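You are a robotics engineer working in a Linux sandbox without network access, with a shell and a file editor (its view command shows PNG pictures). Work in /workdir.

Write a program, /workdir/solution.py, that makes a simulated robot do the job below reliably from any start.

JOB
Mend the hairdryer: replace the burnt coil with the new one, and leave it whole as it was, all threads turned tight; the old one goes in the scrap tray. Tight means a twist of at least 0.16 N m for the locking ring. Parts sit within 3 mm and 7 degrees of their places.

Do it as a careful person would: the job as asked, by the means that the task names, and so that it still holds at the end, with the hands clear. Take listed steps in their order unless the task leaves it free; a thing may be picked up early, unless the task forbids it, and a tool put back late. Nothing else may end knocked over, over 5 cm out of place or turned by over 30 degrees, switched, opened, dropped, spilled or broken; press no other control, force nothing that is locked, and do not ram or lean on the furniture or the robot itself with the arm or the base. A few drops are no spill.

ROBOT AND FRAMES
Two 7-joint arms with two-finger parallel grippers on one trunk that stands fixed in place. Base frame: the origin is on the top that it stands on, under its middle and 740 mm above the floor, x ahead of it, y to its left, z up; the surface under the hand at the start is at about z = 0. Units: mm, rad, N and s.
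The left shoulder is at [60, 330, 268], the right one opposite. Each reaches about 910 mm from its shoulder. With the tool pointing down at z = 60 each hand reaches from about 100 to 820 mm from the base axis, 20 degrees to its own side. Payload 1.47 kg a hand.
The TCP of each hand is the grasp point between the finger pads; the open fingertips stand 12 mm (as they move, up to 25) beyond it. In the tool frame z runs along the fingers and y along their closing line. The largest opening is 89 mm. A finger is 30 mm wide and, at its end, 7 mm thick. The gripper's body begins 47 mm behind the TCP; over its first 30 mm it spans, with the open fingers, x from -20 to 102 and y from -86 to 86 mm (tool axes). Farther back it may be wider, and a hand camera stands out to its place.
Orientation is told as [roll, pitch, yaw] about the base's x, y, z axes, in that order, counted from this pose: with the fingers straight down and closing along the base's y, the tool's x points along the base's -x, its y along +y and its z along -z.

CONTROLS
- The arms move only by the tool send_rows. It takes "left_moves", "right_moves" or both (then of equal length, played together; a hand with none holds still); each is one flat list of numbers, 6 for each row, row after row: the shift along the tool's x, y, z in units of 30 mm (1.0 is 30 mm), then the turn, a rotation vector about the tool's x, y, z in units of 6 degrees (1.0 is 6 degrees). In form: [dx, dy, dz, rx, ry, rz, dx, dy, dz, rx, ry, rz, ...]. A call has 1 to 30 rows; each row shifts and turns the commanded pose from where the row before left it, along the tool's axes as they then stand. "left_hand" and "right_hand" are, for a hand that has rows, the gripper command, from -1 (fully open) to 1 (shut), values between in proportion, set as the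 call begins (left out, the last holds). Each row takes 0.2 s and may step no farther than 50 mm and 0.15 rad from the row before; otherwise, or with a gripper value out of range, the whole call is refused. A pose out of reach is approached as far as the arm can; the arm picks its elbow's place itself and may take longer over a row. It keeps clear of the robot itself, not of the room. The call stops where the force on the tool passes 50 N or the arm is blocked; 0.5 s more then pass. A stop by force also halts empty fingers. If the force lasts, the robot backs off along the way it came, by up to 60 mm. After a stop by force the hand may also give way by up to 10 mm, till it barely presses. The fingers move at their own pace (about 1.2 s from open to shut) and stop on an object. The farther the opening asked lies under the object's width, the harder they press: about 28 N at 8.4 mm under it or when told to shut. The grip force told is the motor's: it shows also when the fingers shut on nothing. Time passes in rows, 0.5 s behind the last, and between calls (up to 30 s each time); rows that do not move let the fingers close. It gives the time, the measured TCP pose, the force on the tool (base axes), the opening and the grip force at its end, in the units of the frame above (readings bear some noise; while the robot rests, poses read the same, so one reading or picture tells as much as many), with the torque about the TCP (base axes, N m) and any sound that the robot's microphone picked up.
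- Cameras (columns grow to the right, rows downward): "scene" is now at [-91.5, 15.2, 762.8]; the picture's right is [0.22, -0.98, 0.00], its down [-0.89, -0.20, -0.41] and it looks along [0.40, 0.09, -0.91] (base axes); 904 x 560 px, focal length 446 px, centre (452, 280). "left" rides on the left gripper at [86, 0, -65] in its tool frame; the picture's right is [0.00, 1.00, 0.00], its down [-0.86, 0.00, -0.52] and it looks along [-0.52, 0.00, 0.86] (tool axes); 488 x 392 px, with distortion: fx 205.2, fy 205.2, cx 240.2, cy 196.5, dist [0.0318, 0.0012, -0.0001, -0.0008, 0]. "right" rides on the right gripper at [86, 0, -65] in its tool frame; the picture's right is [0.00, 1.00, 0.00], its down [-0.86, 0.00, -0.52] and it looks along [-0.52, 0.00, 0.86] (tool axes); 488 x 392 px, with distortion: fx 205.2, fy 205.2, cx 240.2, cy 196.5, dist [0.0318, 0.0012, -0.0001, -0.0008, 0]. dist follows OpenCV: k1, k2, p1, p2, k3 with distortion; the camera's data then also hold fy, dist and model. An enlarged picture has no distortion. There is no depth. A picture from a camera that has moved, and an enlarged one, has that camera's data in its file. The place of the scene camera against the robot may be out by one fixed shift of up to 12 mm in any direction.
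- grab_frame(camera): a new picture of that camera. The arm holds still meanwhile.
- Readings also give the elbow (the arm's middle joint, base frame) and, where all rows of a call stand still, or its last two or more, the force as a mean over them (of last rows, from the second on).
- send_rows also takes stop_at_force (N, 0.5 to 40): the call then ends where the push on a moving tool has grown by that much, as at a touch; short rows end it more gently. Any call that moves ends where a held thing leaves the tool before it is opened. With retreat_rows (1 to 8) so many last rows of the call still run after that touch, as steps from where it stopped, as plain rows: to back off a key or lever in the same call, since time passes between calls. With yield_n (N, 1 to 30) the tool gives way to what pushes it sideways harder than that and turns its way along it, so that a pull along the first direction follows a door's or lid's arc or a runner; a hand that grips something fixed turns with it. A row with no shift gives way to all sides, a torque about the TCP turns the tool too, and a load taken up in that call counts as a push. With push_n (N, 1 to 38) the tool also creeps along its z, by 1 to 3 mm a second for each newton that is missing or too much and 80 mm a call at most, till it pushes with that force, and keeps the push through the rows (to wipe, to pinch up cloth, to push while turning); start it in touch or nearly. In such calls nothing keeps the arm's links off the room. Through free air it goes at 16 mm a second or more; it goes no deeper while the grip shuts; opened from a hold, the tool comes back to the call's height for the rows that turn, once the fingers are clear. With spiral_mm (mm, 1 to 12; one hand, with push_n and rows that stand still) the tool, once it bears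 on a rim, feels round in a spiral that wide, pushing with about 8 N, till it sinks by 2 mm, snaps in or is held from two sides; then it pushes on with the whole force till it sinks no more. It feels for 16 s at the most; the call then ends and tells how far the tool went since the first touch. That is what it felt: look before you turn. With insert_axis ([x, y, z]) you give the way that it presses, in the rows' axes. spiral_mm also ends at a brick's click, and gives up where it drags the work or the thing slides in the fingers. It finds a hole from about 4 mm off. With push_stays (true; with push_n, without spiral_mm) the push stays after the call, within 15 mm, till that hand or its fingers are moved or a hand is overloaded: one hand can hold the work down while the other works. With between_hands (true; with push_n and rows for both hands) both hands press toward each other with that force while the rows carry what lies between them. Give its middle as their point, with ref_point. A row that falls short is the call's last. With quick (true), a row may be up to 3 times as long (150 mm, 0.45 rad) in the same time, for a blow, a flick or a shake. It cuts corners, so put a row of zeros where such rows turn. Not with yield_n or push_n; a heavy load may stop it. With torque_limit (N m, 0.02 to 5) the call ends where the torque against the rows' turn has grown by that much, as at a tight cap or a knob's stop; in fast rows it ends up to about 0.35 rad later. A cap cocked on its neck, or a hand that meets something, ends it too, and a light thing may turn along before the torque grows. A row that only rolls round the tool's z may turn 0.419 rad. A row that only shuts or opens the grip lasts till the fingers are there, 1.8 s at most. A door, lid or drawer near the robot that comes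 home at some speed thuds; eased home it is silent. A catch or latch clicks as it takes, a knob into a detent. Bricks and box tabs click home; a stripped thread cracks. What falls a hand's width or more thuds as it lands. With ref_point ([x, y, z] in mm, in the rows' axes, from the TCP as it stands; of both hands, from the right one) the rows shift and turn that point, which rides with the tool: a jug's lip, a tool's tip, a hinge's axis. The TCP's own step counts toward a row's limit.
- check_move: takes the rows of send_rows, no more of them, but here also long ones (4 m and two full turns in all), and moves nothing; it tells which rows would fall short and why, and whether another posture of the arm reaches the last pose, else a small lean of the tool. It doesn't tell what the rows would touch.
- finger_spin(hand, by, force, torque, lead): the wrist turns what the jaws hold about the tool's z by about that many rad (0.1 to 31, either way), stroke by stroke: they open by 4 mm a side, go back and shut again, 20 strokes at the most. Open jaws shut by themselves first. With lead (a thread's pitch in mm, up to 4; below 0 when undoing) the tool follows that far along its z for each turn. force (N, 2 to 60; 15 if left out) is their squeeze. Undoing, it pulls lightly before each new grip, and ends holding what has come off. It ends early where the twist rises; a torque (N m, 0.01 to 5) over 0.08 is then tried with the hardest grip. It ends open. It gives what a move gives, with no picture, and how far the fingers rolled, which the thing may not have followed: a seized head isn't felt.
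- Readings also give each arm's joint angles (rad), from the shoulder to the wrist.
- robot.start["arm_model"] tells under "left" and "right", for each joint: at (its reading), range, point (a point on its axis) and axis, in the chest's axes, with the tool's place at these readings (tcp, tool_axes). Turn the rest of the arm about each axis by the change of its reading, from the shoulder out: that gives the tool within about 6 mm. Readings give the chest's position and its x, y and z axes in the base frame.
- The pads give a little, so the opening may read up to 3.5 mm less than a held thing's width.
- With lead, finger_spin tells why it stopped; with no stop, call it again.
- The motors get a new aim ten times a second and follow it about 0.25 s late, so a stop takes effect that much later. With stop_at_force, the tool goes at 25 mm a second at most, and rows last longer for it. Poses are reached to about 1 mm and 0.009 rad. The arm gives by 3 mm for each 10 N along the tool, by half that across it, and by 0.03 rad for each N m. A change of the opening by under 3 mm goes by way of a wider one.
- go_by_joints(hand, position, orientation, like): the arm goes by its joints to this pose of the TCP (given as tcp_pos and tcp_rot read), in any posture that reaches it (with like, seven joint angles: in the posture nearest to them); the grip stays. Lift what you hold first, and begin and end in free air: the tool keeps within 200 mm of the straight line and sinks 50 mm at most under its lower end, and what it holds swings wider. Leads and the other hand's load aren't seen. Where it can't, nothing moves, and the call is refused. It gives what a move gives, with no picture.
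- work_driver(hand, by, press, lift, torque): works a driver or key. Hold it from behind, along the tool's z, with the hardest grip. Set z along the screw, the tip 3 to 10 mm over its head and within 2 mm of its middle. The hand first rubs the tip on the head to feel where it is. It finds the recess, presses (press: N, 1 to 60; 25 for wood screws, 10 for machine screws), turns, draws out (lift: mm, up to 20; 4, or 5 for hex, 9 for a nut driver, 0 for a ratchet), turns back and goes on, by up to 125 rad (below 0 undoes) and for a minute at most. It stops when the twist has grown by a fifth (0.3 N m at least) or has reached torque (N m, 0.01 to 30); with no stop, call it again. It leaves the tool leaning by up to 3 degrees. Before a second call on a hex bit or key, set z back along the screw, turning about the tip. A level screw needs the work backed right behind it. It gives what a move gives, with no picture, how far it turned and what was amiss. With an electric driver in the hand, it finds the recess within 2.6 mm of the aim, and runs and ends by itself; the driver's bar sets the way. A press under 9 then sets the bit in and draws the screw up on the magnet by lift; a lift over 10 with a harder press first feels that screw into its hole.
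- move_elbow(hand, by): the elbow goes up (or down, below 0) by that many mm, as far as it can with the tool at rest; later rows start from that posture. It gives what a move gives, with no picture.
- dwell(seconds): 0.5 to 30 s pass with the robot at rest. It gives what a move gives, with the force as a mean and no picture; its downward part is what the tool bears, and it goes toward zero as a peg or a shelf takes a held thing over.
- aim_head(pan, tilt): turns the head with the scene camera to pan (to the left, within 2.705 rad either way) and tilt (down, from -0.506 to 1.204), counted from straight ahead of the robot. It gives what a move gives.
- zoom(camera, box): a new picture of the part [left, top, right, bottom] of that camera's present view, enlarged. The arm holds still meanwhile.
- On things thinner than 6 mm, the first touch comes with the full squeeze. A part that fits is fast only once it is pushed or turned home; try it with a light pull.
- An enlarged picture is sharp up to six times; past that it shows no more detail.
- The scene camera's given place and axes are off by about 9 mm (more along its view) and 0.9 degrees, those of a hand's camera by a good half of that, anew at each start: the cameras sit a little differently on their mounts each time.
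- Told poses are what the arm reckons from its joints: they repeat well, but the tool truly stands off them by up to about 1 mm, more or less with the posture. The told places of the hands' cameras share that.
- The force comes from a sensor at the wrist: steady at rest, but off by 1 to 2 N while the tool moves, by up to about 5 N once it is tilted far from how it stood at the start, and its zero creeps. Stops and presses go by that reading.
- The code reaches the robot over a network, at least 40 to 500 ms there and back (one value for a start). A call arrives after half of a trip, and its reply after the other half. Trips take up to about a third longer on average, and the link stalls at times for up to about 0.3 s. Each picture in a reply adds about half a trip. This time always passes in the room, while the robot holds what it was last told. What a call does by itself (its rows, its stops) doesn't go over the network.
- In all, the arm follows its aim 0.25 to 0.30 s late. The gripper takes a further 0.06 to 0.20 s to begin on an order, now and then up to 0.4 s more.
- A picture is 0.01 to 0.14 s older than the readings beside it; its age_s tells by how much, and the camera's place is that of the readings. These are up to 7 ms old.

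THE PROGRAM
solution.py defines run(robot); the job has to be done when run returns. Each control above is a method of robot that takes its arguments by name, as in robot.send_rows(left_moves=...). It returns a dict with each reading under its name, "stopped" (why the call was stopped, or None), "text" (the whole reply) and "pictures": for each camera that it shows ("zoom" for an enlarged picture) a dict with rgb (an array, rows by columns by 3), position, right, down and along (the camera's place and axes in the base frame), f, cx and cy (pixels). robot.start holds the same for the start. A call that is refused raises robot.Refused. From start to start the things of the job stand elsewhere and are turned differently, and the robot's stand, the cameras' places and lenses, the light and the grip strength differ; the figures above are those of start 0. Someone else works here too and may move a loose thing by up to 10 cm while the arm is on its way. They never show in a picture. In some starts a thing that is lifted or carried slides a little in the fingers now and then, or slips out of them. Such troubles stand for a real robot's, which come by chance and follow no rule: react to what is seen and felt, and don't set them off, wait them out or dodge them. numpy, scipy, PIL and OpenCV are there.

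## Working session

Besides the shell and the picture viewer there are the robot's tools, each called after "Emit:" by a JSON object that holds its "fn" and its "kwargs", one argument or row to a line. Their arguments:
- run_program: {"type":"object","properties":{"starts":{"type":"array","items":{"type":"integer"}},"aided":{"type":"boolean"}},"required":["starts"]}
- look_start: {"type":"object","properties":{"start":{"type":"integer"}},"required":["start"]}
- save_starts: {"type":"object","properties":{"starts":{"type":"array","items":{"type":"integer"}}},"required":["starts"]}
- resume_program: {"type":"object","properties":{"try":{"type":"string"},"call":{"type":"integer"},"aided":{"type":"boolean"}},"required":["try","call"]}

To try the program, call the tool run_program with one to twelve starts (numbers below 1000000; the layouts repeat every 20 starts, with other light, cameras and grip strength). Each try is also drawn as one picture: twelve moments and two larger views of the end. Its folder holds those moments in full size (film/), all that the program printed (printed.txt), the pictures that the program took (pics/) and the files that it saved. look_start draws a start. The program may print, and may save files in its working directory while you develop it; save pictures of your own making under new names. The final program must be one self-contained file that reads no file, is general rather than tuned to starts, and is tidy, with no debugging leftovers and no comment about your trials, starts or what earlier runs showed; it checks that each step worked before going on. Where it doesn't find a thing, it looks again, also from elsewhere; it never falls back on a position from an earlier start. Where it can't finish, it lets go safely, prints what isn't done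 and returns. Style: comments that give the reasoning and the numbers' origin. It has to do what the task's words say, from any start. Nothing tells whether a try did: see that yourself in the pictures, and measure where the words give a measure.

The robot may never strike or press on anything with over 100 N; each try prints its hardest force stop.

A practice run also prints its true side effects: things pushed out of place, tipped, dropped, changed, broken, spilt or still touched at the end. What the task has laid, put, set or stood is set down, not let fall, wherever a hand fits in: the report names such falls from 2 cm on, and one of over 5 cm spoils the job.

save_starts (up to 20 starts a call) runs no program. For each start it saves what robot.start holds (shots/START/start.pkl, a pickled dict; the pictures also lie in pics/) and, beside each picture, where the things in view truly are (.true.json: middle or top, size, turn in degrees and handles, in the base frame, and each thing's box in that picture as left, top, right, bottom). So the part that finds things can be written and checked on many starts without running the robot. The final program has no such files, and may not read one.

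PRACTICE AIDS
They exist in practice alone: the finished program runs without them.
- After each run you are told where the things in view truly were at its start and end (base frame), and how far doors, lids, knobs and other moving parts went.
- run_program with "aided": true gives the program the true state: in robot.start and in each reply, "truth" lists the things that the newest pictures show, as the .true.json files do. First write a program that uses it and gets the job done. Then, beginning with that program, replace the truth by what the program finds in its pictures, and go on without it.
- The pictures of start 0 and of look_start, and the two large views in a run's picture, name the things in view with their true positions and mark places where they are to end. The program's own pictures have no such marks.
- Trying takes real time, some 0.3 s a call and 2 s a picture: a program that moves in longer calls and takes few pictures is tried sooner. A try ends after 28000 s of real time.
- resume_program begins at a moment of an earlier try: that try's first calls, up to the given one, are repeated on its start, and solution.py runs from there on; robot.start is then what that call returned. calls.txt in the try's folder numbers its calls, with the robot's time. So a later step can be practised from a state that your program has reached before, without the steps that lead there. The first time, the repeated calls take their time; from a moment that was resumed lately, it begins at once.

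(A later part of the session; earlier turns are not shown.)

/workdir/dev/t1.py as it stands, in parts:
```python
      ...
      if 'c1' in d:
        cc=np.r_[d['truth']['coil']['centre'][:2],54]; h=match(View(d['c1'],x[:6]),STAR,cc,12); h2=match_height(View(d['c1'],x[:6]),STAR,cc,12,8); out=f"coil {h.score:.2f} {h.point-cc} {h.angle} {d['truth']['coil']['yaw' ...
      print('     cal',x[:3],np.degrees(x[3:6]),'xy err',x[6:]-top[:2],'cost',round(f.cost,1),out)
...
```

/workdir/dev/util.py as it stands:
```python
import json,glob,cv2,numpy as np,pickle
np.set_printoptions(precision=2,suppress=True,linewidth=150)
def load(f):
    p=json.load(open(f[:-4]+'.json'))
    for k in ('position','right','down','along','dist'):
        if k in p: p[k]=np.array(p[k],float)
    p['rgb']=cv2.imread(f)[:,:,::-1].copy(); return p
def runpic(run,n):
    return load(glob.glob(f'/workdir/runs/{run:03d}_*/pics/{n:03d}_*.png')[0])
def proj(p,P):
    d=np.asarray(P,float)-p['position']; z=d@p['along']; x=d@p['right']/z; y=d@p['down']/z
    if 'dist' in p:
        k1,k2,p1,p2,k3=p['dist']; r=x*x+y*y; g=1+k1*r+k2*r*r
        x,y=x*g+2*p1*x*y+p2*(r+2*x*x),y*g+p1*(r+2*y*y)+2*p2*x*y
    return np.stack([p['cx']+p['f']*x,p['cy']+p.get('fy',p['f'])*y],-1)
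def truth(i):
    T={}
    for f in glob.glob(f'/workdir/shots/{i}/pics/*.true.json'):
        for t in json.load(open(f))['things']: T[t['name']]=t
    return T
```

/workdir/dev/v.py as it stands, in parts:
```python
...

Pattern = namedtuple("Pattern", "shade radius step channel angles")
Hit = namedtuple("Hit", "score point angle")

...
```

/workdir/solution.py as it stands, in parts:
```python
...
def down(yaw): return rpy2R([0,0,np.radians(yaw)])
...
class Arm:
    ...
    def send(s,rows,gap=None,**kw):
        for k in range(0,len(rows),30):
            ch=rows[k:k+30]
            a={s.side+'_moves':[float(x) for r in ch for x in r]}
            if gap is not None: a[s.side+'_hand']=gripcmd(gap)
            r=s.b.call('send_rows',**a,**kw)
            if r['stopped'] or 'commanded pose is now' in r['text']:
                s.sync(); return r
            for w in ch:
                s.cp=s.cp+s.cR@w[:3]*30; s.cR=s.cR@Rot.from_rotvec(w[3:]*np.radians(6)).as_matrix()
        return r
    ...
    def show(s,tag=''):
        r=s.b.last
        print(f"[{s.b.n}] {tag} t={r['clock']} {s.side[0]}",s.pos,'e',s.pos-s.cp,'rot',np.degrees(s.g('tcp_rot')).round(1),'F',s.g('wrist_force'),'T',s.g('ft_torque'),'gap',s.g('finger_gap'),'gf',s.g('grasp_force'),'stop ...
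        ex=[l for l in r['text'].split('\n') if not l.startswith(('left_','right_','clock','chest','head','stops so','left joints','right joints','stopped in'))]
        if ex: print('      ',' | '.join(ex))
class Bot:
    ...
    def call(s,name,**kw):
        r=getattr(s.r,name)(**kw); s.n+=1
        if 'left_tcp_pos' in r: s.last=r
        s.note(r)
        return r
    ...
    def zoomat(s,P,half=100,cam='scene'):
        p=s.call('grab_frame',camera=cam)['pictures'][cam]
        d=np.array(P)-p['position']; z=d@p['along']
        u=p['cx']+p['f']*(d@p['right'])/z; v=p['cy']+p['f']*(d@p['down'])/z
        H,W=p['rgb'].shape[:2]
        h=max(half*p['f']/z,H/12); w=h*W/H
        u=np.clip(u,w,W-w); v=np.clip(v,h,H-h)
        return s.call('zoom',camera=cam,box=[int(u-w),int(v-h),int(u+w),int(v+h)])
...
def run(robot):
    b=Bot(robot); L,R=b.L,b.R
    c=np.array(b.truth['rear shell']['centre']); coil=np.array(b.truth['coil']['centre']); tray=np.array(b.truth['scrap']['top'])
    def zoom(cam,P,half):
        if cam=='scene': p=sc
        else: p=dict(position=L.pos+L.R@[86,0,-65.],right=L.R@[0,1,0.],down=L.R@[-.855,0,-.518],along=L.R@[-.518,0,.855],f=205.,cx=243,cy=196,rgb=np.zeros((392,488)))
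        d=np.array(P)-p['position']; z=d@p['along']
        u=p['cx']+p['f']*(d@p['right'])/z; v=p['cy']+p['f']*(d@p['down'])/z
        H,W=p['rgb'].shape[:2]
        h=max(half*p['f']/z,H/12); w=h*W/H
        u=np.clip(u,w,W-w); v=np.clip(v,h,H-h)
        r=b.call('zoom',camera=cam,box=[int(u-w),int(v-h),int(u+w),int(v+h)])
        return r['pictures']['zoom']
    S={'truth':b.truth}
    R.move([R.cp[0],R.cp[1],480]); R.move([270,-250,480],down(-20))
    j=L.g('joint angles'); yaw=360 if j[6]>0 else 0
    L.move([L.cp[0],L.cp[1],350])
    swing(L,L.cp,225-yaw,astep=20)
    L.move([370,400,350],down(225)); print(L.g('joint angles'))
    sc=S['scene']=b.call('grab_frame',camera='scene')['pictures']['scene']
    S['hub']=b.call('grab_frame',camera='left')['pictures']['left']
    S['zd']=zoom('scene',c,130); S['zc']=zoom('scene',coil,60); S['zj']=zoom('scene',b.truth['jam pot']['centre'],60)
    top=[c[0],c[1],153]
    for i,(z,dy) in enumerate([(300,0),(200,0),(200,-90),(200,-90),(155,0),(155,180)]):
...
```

```bash
cd /workdir; cat > src/main.py <<'E'
"""Replace the burnt coil of a hairdryer and close it again.

The dryer stands nose down in a fixture. From the top: the rear shell, held by a locking ring; under
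it the fan, motor and heat shield, which lift out as one stack; under those the coil. The left arm
does all the work, and the right one stands aside. Units: mm, degrees, N, N m; base frame.
"""
from collections import namedtuple
from functools import lru_cache

import cv2
import numpy as np
from scipy.optimize import least_squares
from scipy.spatial.transform import Rotation


class Trouble(Exception):
    """The job cannot go on."""


def rotation(rotvec):
    return Rotation.from_rotvec(rotvec).as_matrix()


def heading(degrees):
    return np.array([np.cos(np.radians(degrees)), np.sin(np.radians(degrees))])


def bearing(vector):
    return np.degrees(np.arctan2(vector[1], vector[0]))


def wrap(degrees):
    return (degrees + 180) % 360 - 180


def apart(a, b):
    """Distance between two points as seen from above."""
    return np.hypot(a[0] - b[0], a[1] - b[1])


# ---------------------------------------------------------------------------------------- seeing

class View:
    """A picture with its camera. `mount` is the camera's true shift and turn against the told one."""

    def __init__(self, picture, mount):
        told = np.column_stack([picture[key] for key in ("right", "down", "along")])
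        self.picture = picture
        self.origin = picture["position"] + told @ mount[:3]
        self.axes = told @ rotation(mount[3:])
        self.rgb = picture["rgb"].astype(np.float32)
        self.size = np.array(self.rgb.shape[1::-1])
        self.focal = np.array([picture["f"], picture.get("fy", picture["f"])])
        self.centre = np.array([picture["cx"], picture["cy"]]) - 0.5
        self.dist = picture.get("dist", np.zeros(5))

    def local(self, points):
        return (np.asarray(points) - self.origin) @ self.axes

    def pixel(self, points):
        local = self.local(points)
        depth = np.maximum(local[..., 2], 1e-3)
        x, y = local[..., 0] / depth, local[..., 1] / depth
        k1, k2, p1, p2 = self.dist[:4]
        rr = np.minimum(x * x + y * y, 9)  # far outside the picture the lens model means nothing
        gain = 1 + k1 * rr + k2 * rr * rr
        bent = np.stack([x * gain + 2 * p1 * x * y + p2 * (rr + 2 * x * x),
                         y * gain + p1 * (rr + 2 * y * y) + 2 * p2 * x * y], axis=-1)
        return self.centre + self.focal * bent

    def at_height(self, point, z):
        """Where the line of sight through `point` passes the height z."""
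        ray = np.asarray(point) - self.origin
        return self.origin + ray * (z - self.origin[2]) / ray[2]

    def plan(self, centre, reach, step):
        """The level plane through `centre` drawn to scale: colours, places, and what is in view."""
        ticks = np.arange(-round(reach / step), round(reach / step) + 1) * step
        x, y = np.meshgrid(centre[0] + ticks, centre[1] + ticks)
        points = np.dstack([x, y, np.full_like(x, centre[2])])
        pixels = self.pixel(points).astype(np.float32)
        seen = ((pixels >= 0) & (pixels <= self.size - 1)).all(axis=-1)
        rgb = cv2.remap(self.rgb, pixels, None, cv2.INTER_LINEAR, borderMode=cv2.BORDER_REPLICATE)
        return rgb, points, seen


# A pattern is a flat face drawn to scale: shade(x, y) is 1 where it is light, 0 where it is dark and
# nan where it does not matter. Matching is by normalised correlation, so exposure and tint drop out.
Pattern = namedtuple("Pattern", "shade radius step channel angles")
Hit = namedtuple("Hit", "score point angle")


def grille_shade(x, y):
    """The rear shell's top: light bars every 4 mm from r = 3.7, and a rim from r = 22 to 25."""
    r = np.hypot(x, y)
    return np.where(r < 24.7, (r > 22) | (r > 2) & (np.abs((r - 1.7) % 4 - 2) < 0.9), np.nan)


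def star_shade(x, y):
    """A coil's top: three crossed mica plates, 1.8 mm thick."""
    off = np.min([np.abs(x * s - y * c) for c, s in map(heading, (0, 60, 120))], axis=0)
    return np.where((np.hypot(x, y) < 15) & (off < 2.6), off < 0.9, np.nan)


def fan_shade(x, y):
    """The fan's top: hub and rim. The blades between them may stand any way."""
    r = np.hypot(x, y)
    light = (r > 2.2) & (r < 6) | (r > 17.7) & (r < 19)
    return np.where((r < 7.5) | (r > 16) & (r < 20), light, np.nan)


def leaflet_shade(x, y):
    """The leaflet's front edge, 420 mm long, with the card at x > 0 and bare table before it."""
    card = (x > 0) & (np.abs(y) < 210)
    return np.where((x > -40) & (x < np.where(np.abs(y) < 200, 25, 0)) & (np.abs(y) < 240)
                    | (x >= 0) & (x < 15) & (np.abs(y) > 225) & (np.abs(y) < 260), card, np.nan)


def lightness(rgb):
    return np.log(rgb[..., 1] + 20)


def orangeness(rgb):
    return (rgb[..., 0] - rgb[..., 2]) / 100


def warmth(rgb):
    """Red against blue, counted from the table's, which is the coolest large surface in view."""
    ratio = np.log((rgb[..., 0] + 10) / (rgb[..., 2] + 10))
    return ratio - np.percentile(ratio, 25)


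def creaminess(rgb):
    return np.clip(warmth(rgb), 0, 0.3)


GRILLE = Pattern(grille_shade, 25, 0.4, lightness, (0,))
STAR = Pattern(star_shade, 15, 0.4, lightness, range(0, 60, 4))
FAN = Pattern(fan_shade, 20, 0.4, orangeness, (0,))
LEAFLET = Pattern(leaflet_shade, 265, 5, creaminess, range(0, 360, 3))
SURE = 0.45  # the right face scores 0.6 to 0.9, anything else under 0.3


@lru_cache(maxsize=None)
def stencil(shade, radius, step, angle):
    """A pattern turned by `angle` as zero-mean weights and their mask, drawn 3 x finer for smooth edges."""
    cells = 2 * int(np.ceil(radius / step)) + 1
    ticks = (np.arange(3 * cells) - (3 * cells - 1) / 2) * step / 3
    x, y = np.meshgrid(ticks, ticks)
    c, s = heading(angle)
    drawn = shade(c * x + s * y, c * y - s * x).reshape(cells, 3, cells, 3).mean(axis=(1, 3))
    mask = np.isfinite(drawn)
    weights = np.where(mask, drawn - drawn[mask].mean(), 0)
    return (weights / np.linalg.norm(weights)).astype(np.float32), mask.astype(np.float32)


def match(view, pattern, near, reach):
    """The best place of a level pattern within `reach` of the point `near`, at that point's height."""
    rgb, points, _ = view.plan(near, reach + pattern.radius + pattern.step, pattern.step)
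    image = pattern.channel(rgb).astype(np.float32)
    image -= image.mean()
    best = Hit(-1, np.asarray(near), 0)
    for angle in pattern.angles:
        weights, mask = stencil(pattern.shade, pattern.radius, pattern.step, angle)
        fit, total, squares = (cv2.matchTemplate(a, b, cv2.TM_CCORR)
                               for a, b in ((image, weights), (image, mask), (image * image, mask)))
        # The added grain of 3 % keeps blank areas from scoring by chance.
        spread = np.maximum(squares - total ** 2 / mask.sum(), 0) + mask.sum() * 0.03 ** 2
        score = fit / np.sqrt(spread)
        row, col = np.unravel_index(score[1:-1, 1:-1].argmax(), np.subtract(score.shape, 2))
        peak = score[row:row + 3, col:col + 3]
        if peak[1, 1] > best.score:
            between = [np.clip(0.5 * (a - c) / min(a - 2 * b + c, -1e-6), -1, 1)
                       for a, b, c in (peak[1], peak[:, 1])]
            point = points[row + 1 + len(mask) // 2, col + 1 + len(mask) // 2]
            best = Hit(float(peak[1, 1]), point + np.r_[between, 0] * pattern.step, angle)
    return best


def match_by_size(view, pattern, near, reach, span):
    """Like match, but the height is free by `span` either way and follows from the apparent size."""
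    step = 0.02 * (view.origin[2] - near[2])  # 2 % of size shifts a rim by a quarter of its width
    count = np.ceil(span / step)
    hit = max((match(view, pattern, view.at_height(near, near[2] + k * step), reach)
               for k in np.arange(-count, count + 1)), key=lambda h: h.score)
    return max((match(view, pattern, view.at_height(hit.point, hit.point[2] + k * step), 2)
                for k in np.linspace(-1, 1, 9)), key=lambda h: h.score)


class Plan:
    """A level plane drawn to scale, its colours counted from the table's."""
    STEP = 3

    def __init__(self, view, centre, reach):
        rgb, self.points, self.seen = view.plan(centre, reach, self.STEP)
        logs = np.log(cv2.GaussianBlur(rgb, (3, 3), 0) + 10)
        ratio = logs[..., 0] - logs[..., 2]
        coolest = self.seen & (ratio <= np.percentile(ratio[self.seen], 50))
        logs -= np.median(logs[coolest], axis=0)
        # Warmth: plate -0.12, table 0, white 0.22, card 0.3, and copper, gold or red over 0.5.
        self.warm = logs[..., 0] - logs[..., 2]
        self.red = logs[..., 0] - logs[..., 1]
        self.light = logs[..., 1]

    def blobs(self, mask, least_area, join=0):
        """The patches of `mask` as arrays of xy, largest first; gaps up to `join` wide are bridged."""
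        mask = (mask & self.seen).astype(np.uint8)
        bridge = np.ones((join // self.STEP | 1,) * 2, np.uint8)
        count, labels = cv2.connectedComponents(cv2.morphologyEx(mask, cv2.MORPH_CLOSE, bridge))
        found = [self.points[(labels == k) & (mask > 0)][:, :2] for k in range(1, count)]
        return sorted((xy for xy in found if len(xy) * self.STEP ** 2 >= least_area), key=len, reverse=True)

    def is_bare(self, xy, radius):
        """Whether nothing but table shows within `radius` of xy."""
        disc = np.linalg.norm(self.points[..., :2] - xy[:2], axis=-1) < radius
        table = self.seen & (np.abs(self.warm) < 0.09) & (np.abs(self.light) < 0.5)
        return disc.any() and table[disc].mean() > 0.98


def rectangle(xy):
    """Middle, length, width and direction of the smallest rectangle round these points."""
    middle, (a, b), angle = cv2.minAreaRect(xy.astype(np.float32))
    return (np.array(middle), a, b, angle) if a > b else (np.array(middle), b, a, angle + 90)


# ---------------------------------------------------------------------------------------- moving
# A pose is [x, y, z, yaw, lean]. The jaws always close level. With a lean the fingers point toward
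# the yaw, which takes the camera down. The yaw is not wrapped: it keeps count of the wrist's turn.

SHOULDER = np.array([60.0, 330.0])  # of the left arm
STRAIGHT_DOWN = np.diag([-1.0, 1.0, -1.0])
FULL_GAP = 89.0


def tool_axes(pose):
    return rotation([0, 0, np.radians(pose[3])]) @ STRAIGHT_DOWN @ rotation([0, -np.radians(pose[4]), 0])


def drawn_back(pose, distance):
    """The pose `distance` back along the fingers."""
    return np.r_[pose[:3] - distance * tool_axes(pose)[:, 2], pose[3:]]


def at_height(pose, z):
    return np.r_[pose[:2], z, pose[3:]]


def straight(start, end, step=40.0, turn_step=7.5):
    """Poses from start to end, one for each row (the robot allows 50 mm and 8.6 degrees)."""
    change = end - start
    count = int(np.ceil(max(np.linalg.norm(change[:3]) / step, np.hypot(*change[3:]) / turn_step, 1e-6)))
    return [start + change * k / count for k in range(1, count + 1)]


def round_shoulder(start, end):
    """Like straight, but on an arc round the shoulder, so that the hand never comes too near it."""
    polar = [np.r_[apart(p, SHOULDER), bearing(p[:2] - SHOULDER), p[2:]] for p in (start, end)]
    change = polar[1] - polar[0]
    length = np.linalg.norm([change[0], np.radians(change[1]) * max(polar[0][0], polar[1][0]), change[2]])
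    count = int(np.ceil(max(length / 36, np.hypot(*change[3:]) / 7.5, 1e-6)))
    steps = [polar[0] + change * k / count for k in range(1, count + 1)]
    return [np.r_[SHOULDER + p[0] * heading(p[1]), p[2:]] for p in steps]


class Arm:
    """Turns poses into the robot's relative rows."""

    def __init__(self, robot, side):
        self.robot, self.side = robot, side
        self.reply = robot.start
        self.gap_asked = FULL_GAP
        joints = self.read("joint angles")
        self.pose = np.r_[0, 0, 0, 180 + np.degrees(joints[6] - joints[0] - joints[2]), 0]
        self.take_stock()

    def read(self, name):
        return np.array(self.reply[f"{self.side}_{name}"], float)

    @property
    def position(self):
        return self.read("tcp_pos")

    @property
    def axes(self):
        return Rotation.from_euler("xyz", self.read("tcp_rot")).as_matrix() @ STRAIGHT_DOWN

    @property
    def gap(self):
        return float(self.read("finger_gap"))

    def take_stock(self):
        """Go on from the measured pose, as the robot does after a stop."""
        self.aim = self.position, self.axes
        _, across, along = self.axes.T
        yaw = self.pose[3] + wrap(bearing(across) - 90 - self.pose[3])
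        self.pose = np.r_[self.position, yaw, bearing([-along[2], along[:2] @ heading(yaw)])]

    def rows(self, poses):
        """The rows through these poses, and the aim that they leave. The robot drops the tiniest
        steps, so they are dropped here too and made up for in later rows."""
        position, axes = self.aim
        numbers = []
        for pose in poses:
            turn = Rotation.from_matrix(axes.T @ tool_axes(pose)).as_rotvec(degrees=True)
            row = np.r_[(pose[:3] - position) @ axes / 30, turn / 6].round(3)
            row[np.abs(row) < 0.003] = 0
            position, axes = position + axes @ row[:3] * 30, axes @ rotation(np.radians(row[3:] * 6))
            numbers += row.tolist()
        return {f"{self.side}_moves": numbers}, (position, axes)

    def can_follow(self, poses):
        return "every row is in reach" in self.robot.check_move(**self.rows(poses)[0])["text"]

    def follow(self, poses, loaded=False, **options):
        """Go through the poses. Returns why the robot stopped short, or None."""
        for first in range(0, len(poses), 30):
            part = poses[first:first + 30]
            moves, aim = self.rows(part)
            self.reply = self.robot.send_rows(**moves, **options)
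            if self.reply["stopped"] or "commanded pose is now" in self.reply["text"]:
                self.take_stock()
                return self.reply["stopped"] or "out of reach"
            self.aim, self.pose = aim, part[-1]
            if not loaded:
                # The robot's own aim is never told. Each reading lies within 1 mm of it, so drawing
                # ours part of the way toward the readings keeps the two from drifting apart.
                turn = Rotation.from_matrix(aim[1].T @ self.axes).as_rotvec()
                self.aim = aim[0] + 0.4 * (self.position - aim[0]), aim[1] @ rotation(0.4 * turn)
        return None

    def move(self, pose, step=40.0, **options):
        return self.follow(straight(self.pose, pose, step), **options)

    def settle(self, pose):
        """Move, and take up what is left of the servos' error."""
        for _ in range(3):
            stop = self.move(pose, step=20)
            if stop or apart(self.position, pose) < 0.35:
                break
        return stop

    def set_gap(self, gap):
        self.gap_asked = gap
        self.reply = self.robot.send_rows(**{f"{self.side}_moves": [0.0] * 6,
                                             f"{self.side}_hand": 1 - 2 * gap / FULL_GAP})

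    def feel_for_hole(self, force, width):
        self.reply = self.robot.send_rows(**{f"{self.side}_moves": [0.0] * 12}, push_n=force, spiral_mm=width)
        self.take_stock()


# ---------------------------------------------------------------------------------------- keeping clear

Box = namedtuple("Box", "middle axes half rounding")


def block(xy, direction, length, width, height):
    return Box(np.r_[xy[:2], height / 2], rotation([0, 0, np.radians(direction)]),
               np.array([length, width, height]) / 2, 0)


def post(xy, radius, height):
    """An upright round thing. Its rounded top is raised so that it covers the real edge."""
    core = max(height - radius / 2, 0)
    return Box(np.r_[xy[:2], core / 2], np.eye(3), np.array([0, 0, core / 2]), radius)


def hand_balls(gap):
    """Balls [x, y, z, radius] in the tool frame that cover fingers, knuckles, camera, body and wrist."""
    side = gap / 2
    jaw = [(0, side + 3, 10, 15), (0, side + 8, -15, 17), (0, side + 22, -45, 20), (0, side + 15, -75, 25)]
    return np.array(jaw + [(x, -y, z, r) for x, y, z, r in jaw]
                    + [(86, 0, -70, 28), (55, 0, -110, 35), (0, 0, -95, 48), (0, 0, -150, 55),
                       (0, 0, -200, 60), (0, 0, -250, 80)], float)


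def room(poses, balls, boxes):
    """The least distance between the balls, carried through these poses, and the boxes."""
    centres = np.array([pose[:3] + balls[:, :3] @ tool_axes(pose).T for pose in poses])
    least = np.inf
    for box in boxes:
        outside = np.maximum(np.abs((centres - box.middle) @ box.axes) - box.half, 0)
        least = min(least, (np.linalg.norm(outside, axis=-1) - box.rounding - balls[:, 3]).min())
    return least


# ---------------------------------------------------------------------------------------- the job

# top: height of the patterned face over the foot. width: where it is gripped. radius: the largest.
# hold: the TCP's height over the foot, which keeps the fingertips just off the dryer's rim (z = 75).
# seat: the foot's height in the dryer. hang: how far something hangs below the foot when it is lifted.
Part = namedtuple("Part", "name pattern top width radius hold seat hang")
SHELL = Part("rear shell", GRILLE, 78, 50, 31, 65, 75, 10)  # the loose ring hangs on its flange
STACK = Part("motor stack", FAN, 96, 41, 21, 58, 49, 0)  # gripped by heat shield and motor flange at once
OLD_COIL = Part("burnt coil", STAR, 54, 33, 21, 59, 45, 0)
NEW_COIL = Part("new coil", STAR, 54, 33, 21, 59, 45, 0)

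RIM = 75  # height of the front shell's rim
TRAY_FLOOR, TRAY_RIM = 4, 30
WORK_AREA = np.array([300.0, 180.0, 0.0]), 480  # middle and reach of the table before the robot
LOOKOUT = np.array([370.0, 400.0, 350.0, 225.0, 0.0])  # here the left arm hides least from the head
RIGHT_REST = np.array([270.0, -250.0, 480.0, -20.0, 0.0])  # high up, before its own shoulder
CLOSE, FAR = 46, 140  # the TCP's height over a part for a close look and for a first one

# The ring (62 wide) lies too deep under the shell's top to be gripped from above. Leaning by 52
# degrees, the palm just clears the shell and the camera the table, and the hand swings round the axis.
RING_WIDTH, RING_LEAN, RING_TURNS, PITCH = 62, 52, 3, 3.0
RING_GRIP_Z = 75  # when it is tight
TIGHT = 0.35  # twice what is asked, and far under what the thread bears


class Job:
    def __init__(self, robot):
        self.robot = robot
        self.arm = Arm(robot, "left")
        self.mounts = {"scene": np.zeros(6), "left": np.zeros(6)}
        self.axis = None  # xy of the dryer
        self.handle = None  # the direction of its handle
        self.fixed = []  # boxes round leaflet and bystanders
        self.tray = None  # middle, length, width, direction
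        self.table = None  # the latest plan of the table
        self.feet = {}  # where each part stands
        self.held = None

    # ------------------------------------------------------------------ pictures

    def picture(self, camera):
        return View(self.robot.grab_frame(camera=camera)["pictures"][camera], self.mounts[camera])

    def zoom(self, camera, point, reach):
        """An enlarged picture that shows `reach` mm round the point."""
        whole = self.head_view if camera == "scene" else self.hand_view()
        half = np.clip(reach * whole.focal[1] / whole.local(point)[2], whole.size[1] / 12, whole.size[1] / 2)
        half = half * whole.size / whole.size[1]
        middle = np.clip(whole.pixel(point), half, whole.size - half)
        box = np.r_[middle - half, middle + half].round().astype(int).tolist()
        return View(self.robot.zoom(camera=camera, box=box)["pictures"]["zoom"], self.mounts[camera])

    def hand_view(self):
        """The hand camera as it stands now, without taking a picture."""
        picture = dict(self.robot.start["pictures"]["left"])
        first = Arm(self.robot, "left")
        turn = self.arm.axes @ first.axes.T
        picture["position"] = self.arm.position + turn @ (picture["position"] - first.position)
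        picture.update({key: turn @ picture[key] for key in ("right", "down", "along")})
        return View(picture, self.mounts["left"])

    # ------------------------------------------------------------------ the bench

    def stand_aside(self):
        right = Arm(self.robot, "right")
        right.pose[3] = wrap(right.pose[3])
        stop = right.move(at_height(right.pose, RIGHT_REST[2])) or right.move(RIGHT_REST)
        stop = stop or self.arm.move(at_height(self.arm.pose, LOOKOUT[2])) or self.arm.move(LOOKOUT)
        if stop:
            raise Trouble(f"the arms cannot get out of the head camera's way: {stop}")

    def find_dryer(self):
        """The fixture's plate is the only thing bluer than the table, but for its print on the leaflet."""
        plates = self.table.blobs((self.table.warm < -0.05) & (self.table.light < -0.3), 1500, join=24)
        for plate in plates[:4]:
            middle, _, _, direction = rectangle(plate)
            near = np.r_[middle, SHELL.seat + SHELL.top]
            hit = match_by_size(self.zoom("scene", near, 150), GRILLE, near, 130, 25)
            if hit.score > SURE:
                view = self.head_view
                self.axis = view.at_height(hit.point, near[2])[:2]
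                self.handle = direction + 180 * (heading(direction) @ (middle - self.axis) < 0)
                return True
        return False

    def calibrate(self):
        """Find the hand camera's mount and the dryer's axis together, from the grille at its known
        height: seen from opposite sides the mount's error changes sign, and its size gives the range."""
        top = np.r_[self.axis, SHELL.seat + SHELL.top]
        outward = bearing(self.axis - SHOULDER)
        sightings = []
        for height, yaw, reach in ((FAR, 80, 45), (CLOSE, 80, 20), (CLOSE, 260, 25)):
            self.travel(np.r_[top[:2], top[2] + height, outward + yaw, 0])
            view = self.zoom("left", top, reach + 30)
            hit = match_by_size(view, GRILLE, top, reach, 20)
            if hit.score < SURE:
                raise Trouble("the hand camera does not find the dryer's grille")
            sightings.append((view.picture, view.local(hit.point)))
            top = np.r_[hit.point[:2], top[2]]

        def misfit(guess):
            errors = [guess[:3] / 5, guess[3:6] / 0.01]  # the mount is told to be off by about this much
            for picture, seen in sightings:
                due = View(picture, guess[:6]).local(np.r_[guess[6:], top[2]])
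                errors += [(seen[:2] * due[2] / seen[2] - due[:2]) / 0.3, [(seen[2] / due[2] - 1) / 0.01]]
            return np.concatenate(errors)

        fit = least_squares(misfit, np.r_[np.zeros(6), top[:2]])
        if fit.cost > 25:
            raise Trouble("the views of the dryer's grille do not agree")
        # The head camera saw the same grille: its miss there holds for the rest of the table too.
        self.mounts["scene"][:3] = np.r_[fit.x[6:] - self.axis, 0] @ self.head_view.axes
        self.head_view = View(self.head_view.picture, self.mounts["scene"])
        self.mounts["left"], self.axis = fit.x[:6], fit.x[6:]
        self.feet.update({part: np.r_[self.axis, part.seat] for part in (SHELL, STACK, OLD_COIL)})

    def read_table(self, coil_near):
        """Leaflet, tray and bystanders from the head camera's picture."""
        view = self.head_view
        self.table = Plan(view, *WORK_AREA)
        self.fixed = []
        edge = match(view, LEAFLET, np.r_[self.axis, 0], 350)
        if edge.score > SURE:
            # Its front rises by 265 over a depth of 97; the box is the slab behind that face.
            axes = rotation([0, 0, np.radians(edge.angle)]) @ rotation([0, np.radians(20), 0])
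            self.fixed.append(Box(edge.point + axes @ [40, 0, 141], axes, np.array([40, 215, 141]), 0))
        self.tray = self.find_tray(view, *WORK_AREA)
        for blob in self.small_warm_things():
            if apart(blob, coil_near) > 40:
                self.fixed.append(post(blob, 25, 45))

    def small_warm_things(self):
        """Middles of copper, gold or orange things of a coil's size that stand on bare table."""
        plan = Plan(self.head_view, WORK_AREA[0] + [0, 0, 27], WORK_AREA[1])
        found = []
        for blob in plan.blobs(plan.warm > 0.45, 400, join=9):
            middle = blob.mean(axis=0)
            distance = np.linalg.norm(plan.points[..., :2] - middle, axis=-1)
            if len(blob) * plan.STEP ** 2 < 5000 and (plan.warm[(distance > 40) & (distance < 55)] < 0.1).mean() > 0.3:
                found.append(middle)
        return found

    @staticmethod
    def find_tray(view, near, reach):
        plan = Plan(view, np.r_[near[:2], TRAY_RIM], reach)
        for blob in plan.blobs(plan.red > 0.5, 6000, join=9):
            tray = rectangle(blob)
            if abs(tray[1] - 130) < 25 and abs(tray[2] - 110) < 25:
                return tray
        return None

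    def find_new_coil(self):
        for middle in self.small_warm_things():
            near = np.r_[middle, NEW_COIL.top]
            hit = match(self.zoom("scene", near, 60), STAR, near, 30)
            if hit.score > SURE:
                return np.r_[hit.point[:2], 0]
        return None

    def survey(self):
        self.stand_aside()
        self.head_view = self.picture("scene")
        self.table = Plan(self.head_view, *WORK_AREA)
        if not self.find_dryer():
            raise Trouble("the dryer is not in sight")
        coil = self.find_new_coil()
        if coil is None:
            raise Trouble("the new coil is not in sight")
        guess = self.axis
        self.calibrate()
        self.feet[NEW_COIL] = coil + np.r_[self.axis - guess, 0]
        self.read_table(self.feet[NEW_COIL])
        if self.tray is None:
            raise Trouble("the scrap tray is not in sight")

    def in_dryer(self, part):
        return self.feet[part][2] == part.seat

    def loose_things(self, but=None):
        boxes = [post(foot, part.radius, foot[2] + part.top) for part, foot in self.feet.items()
                 if part not in (but, self.held) and not self.in_dryer(part)]
        middle, length, width, direction = self.tray
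        return self.fixed + boxes + [block(middle, direction, length, width, TRAY_RIM)]

    def obstacles(self, but=None):
        tallest = max([RIM] + [part.seat + part.top for part in self.feet
                               if part not in (but, self.held) and self.in_dryer(part)])
        fixture = block(self.axis + 95 * heading(self.handle), self.handle, 140, 70, 66)
        head_post = block(np.array([5, 0]), 0, 110, 70, 135)
        return self.loose_things(but) + [post(self.axis, 28, tallest), fixture, head_post]

    # ------------------------------------------------------------------ getting about

    def travel(self, pose):
        """Go there through free air: straight up, across as low as is safe, and down."""
        arm = self.arm
        balls = hand_balls(arm.gap)
        if self.held:
            part = self.held
            drop = np.arange(part.hold + part.hang - part.radius, -1, -15)
            balls = np.vstack([balls, [(0, 0, z, part.radius) for z in drop]])
        boxes = self.obstacles() if self.tray else []
        for z in np.arange(max(arm.pose[2], pose[2]), 420, 10):
            across = round_shoulder(at_height(arm.pose, z), at_height(pose, z))
            if room(across, balls, boxes) > 12:
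                break
        path = straight(arm.pose, at_height(arm.pose, z), 25) if z > arm.pose[2] + 1 else []
        path += across + (straight(across[-1], pose, 25) if z > pose[2] + 1 else [])
        stop = arm.follow(path)
        if stop:
            raise Trouble(f"the arm stopped on its way: {stop}")

    def choose_grip(self, part, foot, leans=(0,)):
        """A pose that holds the part standing at `foot`, in reach and with room round the hand."""
        outward = bearing(foot[:2] - SHOULDER)
        balls = hand_balls(part.width + 24)
        boxes = self.loose_things(part) if foot[2] == part.seat else self.obstacles(part)
        options = []
        for lean in leans:
            for twist in range(-120, 121, 15):  # from the middle of the wrist's range
                pose = np.r_[foot[:2], foot[2] + part.hold, outward + 180 + twist, lean]
                space = room([pose, drawn_back(pose, 50)], balls, boxes)
                options.append((min(space, 25) - abs(twist) / 30 - lean, pose))
        for _, pose in sorted(options, key=lambda option: -option[0]):
            above = at_height(pose, 230)
            if self.arm.can_follow(round_shoulder(at_height(self.arm.pose, 230), above)[-1::-4][::-1] + [pose]):
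                return pose
        return None

    # ------------------------------------------------------------------ the ring

    def ring_pose(self, azimuth, turned):
        """The grip on the ring, undone by `turned` degrees, with the hand on the side `azimuth`."""
        z = RING_GRIP_Z + min(max(turned, 0) / 360, RING_TURNS) * PITCH * 0.9
        return drawn_back(np.r_[self.axis, z, azimuth + 180, RING_LEAN], 9)  # the pads' middle is 9 ahead

    def swing(self, start, end, turned, lead=True, step=7.0):
        count = int(np.ceil(abs(end - start) / step))
        return [self.ring_pose(a, turned + lead * (a - start)) for a in np.linspace(start, end, count + 1)[1:]]

    def take_ring_stance(self, turned):
        """Choose the arc for the strokes and put the open jaws round the ring. Returns the arc's ends."""
        # Within 65 degrees of the side opposite the handle the fingers keep off handle and switch.
        arcs = [[]]
        for azimuth in wrap(self.handle + 180) + np.arange(-65, 66, 5):
            pose = self.ring_pose(azimuth, 0)
            if room([pose, drawn_back(pose, 60)], hand_balls(76), self.loose_things()) > 12:
                arcs[-1].append(azimuth)
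            else:
                arcs.append([])
        arc = max(arcs, key=len)
        while len(arc) > 6:
            low, high = max(arc[0], arc[-1] - 90), arc[-1]
            middle = self.ring_pose((low + high) / 2, turned)
            way_in = [drawn_back(middle, 130), middle]
            if self.arm.can_follow(way_in + self.swing(middle[3] - 180, high, 0, step=15)
                                   + self.swing(high, low, 0, step=15)):
                self.arm.set_gap(RING_WIDTH + 14)
                self.travel(np.r_[self.axis, SHELL.seat + SHELL.top + CLOSE, middle[3], 0])
                stop = self.arm.move(way_in[0]) or self.arm.move(drawn_back(middle, 40))
                if stop or self.arm.move(middle, step=5, stop_at_force=10):
                    raise Trouble("something is in the way to the ring")
                return low, high
            arc = arc[:-2]
        raise Trouble("there is no room to turn the ring")

    def leave_ring(self):
        arm = self.arm
        arm.set_gap(RING_WIDTH + 14)
        stop = arm.move(drawn_back(arm.pose, 130), step=25)
        if stop or arm.move(np.r_[self.axis, SHELL.seat + SHELL.top + CLOSE + 20, arm.pose[3], 0]):
            raise Trouble("the hand cannot get away from the ring")

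    def regrip_ring(self, azimuth, turned):
        arm = self.arm
        if arm.gap_asked < RING_WIDTH:
            arm.set_gap(RING_WIDTH + 11)
        stop = arm.follow(self.swing(arm.pose[3] - 180, azimuth, turned, lead=False))
        arm.set_gap(RING_WIDTH - 6)  # about 17 N: it slips before it could harm the thread
        if stop or abs(arm.gap - RING_WIDTH + 1.5) > 2.5:
            raise Trouble("the jaws do not get hold of the ring")

    def ring_is_free(self):
        """Pull the gripped ring up by 3 mm. On its thread it stays and the arm gives instead."""
        arm = self.arm
        pose, before, force = arm.pose, arm.position[2], arm.read("wrist_force")[2]
        arm.move(pose + [0, 0, 3, 0, 0], loaded=True)
        free = arm.position[2] - before > 1.5 and force - arm.read("wrist_force")[2] < 3.5
        arm.move(pose, loaded=True)
        return free

    def undo_ring(self):
        low, high = self.take_ring_stance(0)
        turned = 0
        while turned < 360 * (RING_TURNS + 2):
            self.regrip_ring(low, turned)
            stop = self.arm.follow(self.swing(low, high, turned), loaded=True)
            if stop:
                raise Trouble(f"the ring does not turn: {stop}")
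            turned += high - low
            if turned >= 360 * RING_TURNS and self.ring_is_free():
                return self.leave_ring()
        raise Trouble("the ring does not come off")

    def do_up_ring(self):
        turned = 360 * RING_TURNS
        low, high = self.take_ring_stance(turned)
        while turned > -360:
            self.regrip_ring(high, turned)
            # A stop comes a quarter second late, so the last strokes go slowly.
            step = 7.0 if turned - (high - low) > 100 else 2.5
            stop = self.arm.follow(self.swing(high, low, turned, step=step), loaded=True, torque_limit=TIGHT)
            turned += self.arm.pose[3] - 180 - high
            if stop:
                if turned > 180:
                    raise Trouble(f"the ring jams {turned:.0f} degrees early: {stop}")
                return self.leave_ring()
        raise Trouble("the ring does not get tight")

    # ------------------------------------------------------------------ the parts

    def look_at(self, part, pose, reach):
        """Look for the part's top from this pose; returns its foot or None."""
        foot = self.feet[part]
        top = foot + [0, 0, part.top]
        self.travel(pose)
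        hit = match(self.zoom("left", top, reach + 25), part.pattern, top, reach)
        return hit.point - [0, 0, part.top] if hit.score > SURE else None

    def pick(self, part):
        arm = self.arm
        arm.set_gap(part.width + 24)
        for height, reach in ((FAR, 115), (CLOSE, 20))[self.in_dryer(part):]:
            grip = self.choose_grip(part, self.feet[part])
            if grip is None:
                raise Trouble(f"the {part.name} is out of reach")
            foot = self.look_at(part, at_height(grip, self.feet[part][2] + part.top + height), reach)
            if foot is None:
                raise Trouble(f"the {part.name} is not in sight")
            self.feet[part] = np.r_[foot[:2], self.feet[part][2]]
        grip[:2] = self.feet[part][:2]
        stop = arm.settle(at_height(grip, arm.pose[2] - 10)) or arm.move(grip, step=5, stop_at_force=5)
        if stop:
            raise Trouble(f"the fingers meet something over the {part.name}")
        arm.set_gap(part.width - 11)
        if abs(arm.gap - part.width) > 2.5:
            raise Trouble(f"the jaws do not get hold of the {part.name}")
        self.held = part
        self.picture("left")
        lift = max(RIM, *(p.seat + p.top for p in self.feet if p != part and self.in_dryer(p)), 0) \
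            if self.in_dryer(part) else 20
        stop = arm.move(at_height(grip, lift + part.hang + part.hold + 10), step=5, stop_at_force=12)
        if stop:
            raise Trouble(f"the {part.name} does not lift: {stop}")

    def put(self, part, foot):
        arm = self.arm
        grip = self.choose_grip(part, foot)
        if grip is None:
            raise Trouble(f"the place for the {part.name} is out of reach")
        inside = foot[2] == part.seat
        top = max([RIM] + [p.seat + p.top for p in self.feet if p != part and self.in_dryer(p)]) \
            if inside else foot[2] + 10
        above = at_height(grip, top + part.hang + part.hold + 10)
        self.travel(at_height(above, above[2] + 5))
        arm.settle(above)
        self.picture("left")
        for _ in range(4):
            arm.move(at_height(arm.pose, grip[2] - 4), step=3, stop_at_force=4)
            if arm.position[2] < grip[2] + 3:
                break
            if not inside:
                raise Trouble(f"the {part.name} meets something on its way down")
            arm.feel_for_hole(6, 4)
        else:
            raise Trouble(f"the {part.name} does not go in")
        arm.set_gap(part.width + 24)
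        self.held, self.feet[part] = None, foot
        arm.move(at_height(arm.pose, foot[2] + part.top + CLOSE), step=15)
        seen = self.look_at(part, arm.pose, 15)
        if seen is None or apart(seen, foot) > 4:
            raise Trouble(f"the {part.name} does not stand where it was put")

    def free_spot(self, part):
        """The nearest bare place on the table with room for the hand round it."""
        spots = [np.r_[self.axis + distance * heading(self.handle + 180 + side), 0]
                 for distance in range(120, 300, 20) for side in sorted(range(-120, 121, 15), key=abs)]
        probe = np.array([[0, 0, 0, 0.0]])
        for spot in spots:
            if (230 < apart(spot, SHOULDER) < 600 and self.table.is_bare(spot, 40)
                    and room([np.r_[spot[:2], 30, 0, 0]], probe, self.obstacles(part)) > 85):
                return spot
        raise Trouble(f"there is no free place for the {part.name}")

    def mend(self):
        self.survey()
        self.undo_ring()
        for part in (SHELL, STACK):
            self.pick(part)
            self.put(part, self.free_spot(part))
        self.pick(OLD_COIL)
        self.put(OLD_COIL, np.r_[self.tray[0], TRAY_FLOOR])
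        for part in (NEW_COIL, STACK, SHELL):
            self.pick(part)
            self.put(part, np.r_[self.axis, part.seat])
        self.do_up_ring()
        self.travel(LOOKOUT)


def run(robot):
    job = Job(robot)
    try:
        job.mend()
        print("Done.")
    except (Trouble, robot.Refused) as trouble:
        print(f"Not done: {trouble}.")
E
cat > dev/wrap.py <<'E'


# ---- development wrapper (not part of the final file)
import builtins, traceback, sys, time as _time
np.set_printoptions(precision=2, suppress=True, linewidth=200)
_log = open('log.txt', 'w')
def log(*a):
    builtins.print(*a, file=_log); _log.flush()
class Spy:
    def __init__(s, r):
        s._r = r; s.start = r.start; s.Refused = r.Refused; s.n = 0
    def __getattr__(s, name):
        f = getattr(s._r, name)
        def call(**kw):
            who = [fr.name for fr in traceback.extract_stack()[:-1] if fr.name not in ('call', 'follow', 'move', 'run', 'mend', '<module>', 'wrapped', '_run', '<lambda>')][-3:]
            try: r = f(**kw)
            except Exception as e:
                log('REFUSED', name, who, e); raise
            s.n += 1
            o = {k: v for k, v in kw.items() if not k.endswith('_moves')}
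            if name == 'check_move':
                log(f'[{s.n}] check', '/'.join(who), r['text'][:160].replace('\n', ' | '))
            elif name in ('zoom', 'grab_frame'):
                log(f'[{s.n}] {name}', '/'.join(who), o)
                for t in r.get('truth', []) or []:
                    if t['name'] not in ('leaflet', 'jam pot', 'scrap'): log('        truth', t['name'], t.get('centre'), t.get('size'), 'yaw', t.get('yaw'), 'tilt', t.get('tilt'), t.get('foot_top_z'))
            else:
                n = len(kw.get('left_moves', kw.get('right_moves', []))) // 6
                ex = [l for l in r['text'].split('\n') if not l.startswith(('left_', 'right_', 'clock', 'chest', 'head', 'stops so', 'left joints', 'right joints', 'stopped in'))]
                log(f"[{s.n}] {'/'.join(who)} n={n}", {k: (round(v, 2) if isinstance(v, float) else v) for k, v in o.items()} or '', f"t={r['clock']}", np.array(r['left_tcp_pos']), np.degrees(r['left_tcp_rot']).round(1), 'F', r['left_wrist_force'], 'T', r['left_ft_torque'], 'gap', r['left_finger_gap'], r['left_grasp_force'], 'STOP ' + str(r['stopped'])[:200] if r['stopped'] else '', ' | '.join(ex)[:300])
            return r
        return call
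def _trace(name):
    f = globals()[name]
    def wrapped(*a, **k):
        h = f(*a, **k)
        if traceback.extract_stack()[-2].name not in ('<genexpr>',): log('      ', name, a[1].shade.__name__, f'{h.score:.2f}', h.point, h.angle)
        return h
    globals()[name] = wrapped
_trace('match'); _trace('match_by_size')
def print(*a):
    log('PRINT', *a); builtins.print(*a)
_run = run
def run(robot):
    try: _run(Spy(robot))
    except Exception:
        log(traceback.format_exc()); raise
E
cat > dev/build.sh <<'E'
#!/bin/bash
cd /workdir; cat src/main.py dev/wrap.py "$@" > solution.py; python3 -m py_compile solution.py
E
chmod +x dev/build.sh; dev/build.sh
cat > dev/t4.py <<'E'
import sys,time; sys.path.insert(0,'dev'); sys.path.insert(0,'src')
from util import *; from d1 import M,D
from main import *
for s in D:
    d=D[s]; T=d['truth']; j=Job.__new__(Job); j.head_view=View(d['scene'],np.zeros(6)); j.table=Plan(j.head_view,*WORK_AREA)
    c=np.array(T['rear shell']['centre'][:2]); j.axis=c
    pl=j.table.blobs((j.table.warm < -0.05) & (j.table.light < -0.3), 1500, join=24)
    print(s,'plates',[(np.round(rectangle(p)[0]-c),np.round(rectangle(p)[1:])) for p in pl])
    t=time.time(); e=match(j.head_view,LEAFLET,np.r_[c,0],350); L=T['leaflet']; n=heading(L['yaw']+90)
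    print('   leaflet',round(e.score,2),e.point[:2]-(np.array(L['centre'][:2])-96*n),wrap(e.angle-L['yaw']-90),round(time.time()-t,1))
    tr=j.find_tray(j.head_view,*WORK_AREA); print('   tray',tr and (tr[0]-T['scrap']['top'][:2],np.round(tr[1:])), T['scrap']['yaw'])
    tr=j.find_tray(View(d['t0'],np.zeros(6)),np.array(T['scrap']['top']),200); print('   tray hand',tr and (tr[0]-T['scrap']['top'][:2],np.round(tr[1:])))
    print('   warm',[np.round(m-T['coil']['centre'][:2]) for m in j.small_warm_things()])
E
python3 dev/t4.py
```

```text
0 plates [(array([-37., -46.]), array([191.,  81.,  45.])), (array([  12., -393.]), array([121.,  58.,  53.]))]
   leaflet 0.87 [308.67 142.86] -59.0 0.3
   tray (array([-3.78, -7.04]), array([133., 114.,  53.])) 53.0
   tray hand (array([-1.35,  6.89]), array([129., 112.,  54.]))
   warm [array([191., 313.]), array([-2., -7.])]
2 plates [(array([-25., -48.]), array([193.,  83.,  45.])), (array([  -9., -361.]), array([115.,  57.,  48.]))]
   leaflet 0.86 [320.42 122.08] -57.0 0.1
   tray (array([ 5.2, -3.4]), array([135., 110., 150.])) 150.0
   tray hand (array([ 5.84, -4.41]), array([131., 109., 150.]))
   warm [array([239., 398.]), array([ 9., -8.])]
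9 plates [(array([-51., -35.]), array([195.,  80.,  47.])), (array([  38., -383.]), array([125.,  62.,  45.]))]
   leaflet 0.84 [-8.59 24.65] 0.0 0.1
   tray (array([-7.69,  6.35]), array([127., 110.,  46.])) -135.0
   tray hand (array([ 3.75, -2.25]), array([134., 115.,  45.]))
   warm [array([-16., 480.]), array([-20.,   6.])]
12 plates [(array([-46., -43.]), array([199.,  78.,  45.])), (array([  80., -259.]), array([128.,  51.,  32.]))]
   leaflet 0.82 [-26.77  -9.98] 1.0 0.1
   tray (array([-11.75,  -3.25]), array([127., 112.,  45.])) -135.0
   tray hand (array([8.25, 0.75]), array([127., 112.,  45.]))
   warm [array([250., 443.]), array([-11.,  -6.])]
13 plates [(array([-19., -21.]), array([206.,  81.,  45.])), (array([ 174., -144.]), array([142.,  59.,  48.]))]
   leaflet 0.81 [25.57 26.63] -1.0 0.1
   tray (array([ 9.75, 15.25]), array([127., 112.,  45.])) -135.0
   tray hand (array([ 3.75, -0.75]), array([123., 108.,  45.]))
   warm [array([181., 240.]), array([11., 13.])]
15 plates [(array([-22., -25.]), array([207.,  84.,  46.])), (array([ 159., -214.]), array([131.,  70.,  62.]))]
   leaflet 0.84 [20.24 26.67] 1.0 0.1
   tray (array([9.25, 6.75]), array([134., 110., 135.])) 135.0
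   tray hand (array([-0.75, -3.75]), array([127., 104., 135.]))
   warm [array([108., 225.]), array([5., 9.])]
17 plates [(array([-27., -45.]), array([199.,  81.,  44.])), (array([ 156., -202.]), array([125.,  55.,  43.]))]
   leaflet 0.85 [22.36  7.12] -2.0 0.1
   tray (array([ 2.25, -5.75]), array([129., 115.,  45.])) -135.0
   tray hand None
   warm [array([300., 333.]), array([ 6., -7.])]
19 plates [(array([-31., -33.]), array([199.,  83.,  45.]))]
   leaflet 0.83 [21.05 15.64] -1.0 0.1
   tray (array([0.25, 3.25]), array([129., 115.,  45.])) -135.0
   tray hand (array([-2.25, -6.75]), array([132., 112.,  45.]))
   warm [array([182., 466.]), array([-1.,  2.])]
```

```bash
cd /workdir; python3 - <<'E'
s=open('src/main.py').read()
s=s.replace("LEAFLET = Pattern(leaflet_shade, 265, 5, creaminess, range(0, 360, 3))","LEAFLET = Pattern(leaflet_shade, 265, 5, creaminess, range(-36, 37, 3))")
s=s.replace("""        edge = match(view, LEAFLET, np.r_[self.axis, 0], 350)
""","""        facing = [angle + round(self.handle) + 90 for angle in LEAFLET.angles]  # it stands along the fixture
        edge = match(view, LEAFLET._replace(angles=facing), np.r_[self.axis, 0], 350)
""")
open('src/main.py','w').write(s)
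E
dev/build.sh
```

```text
(no output)
```

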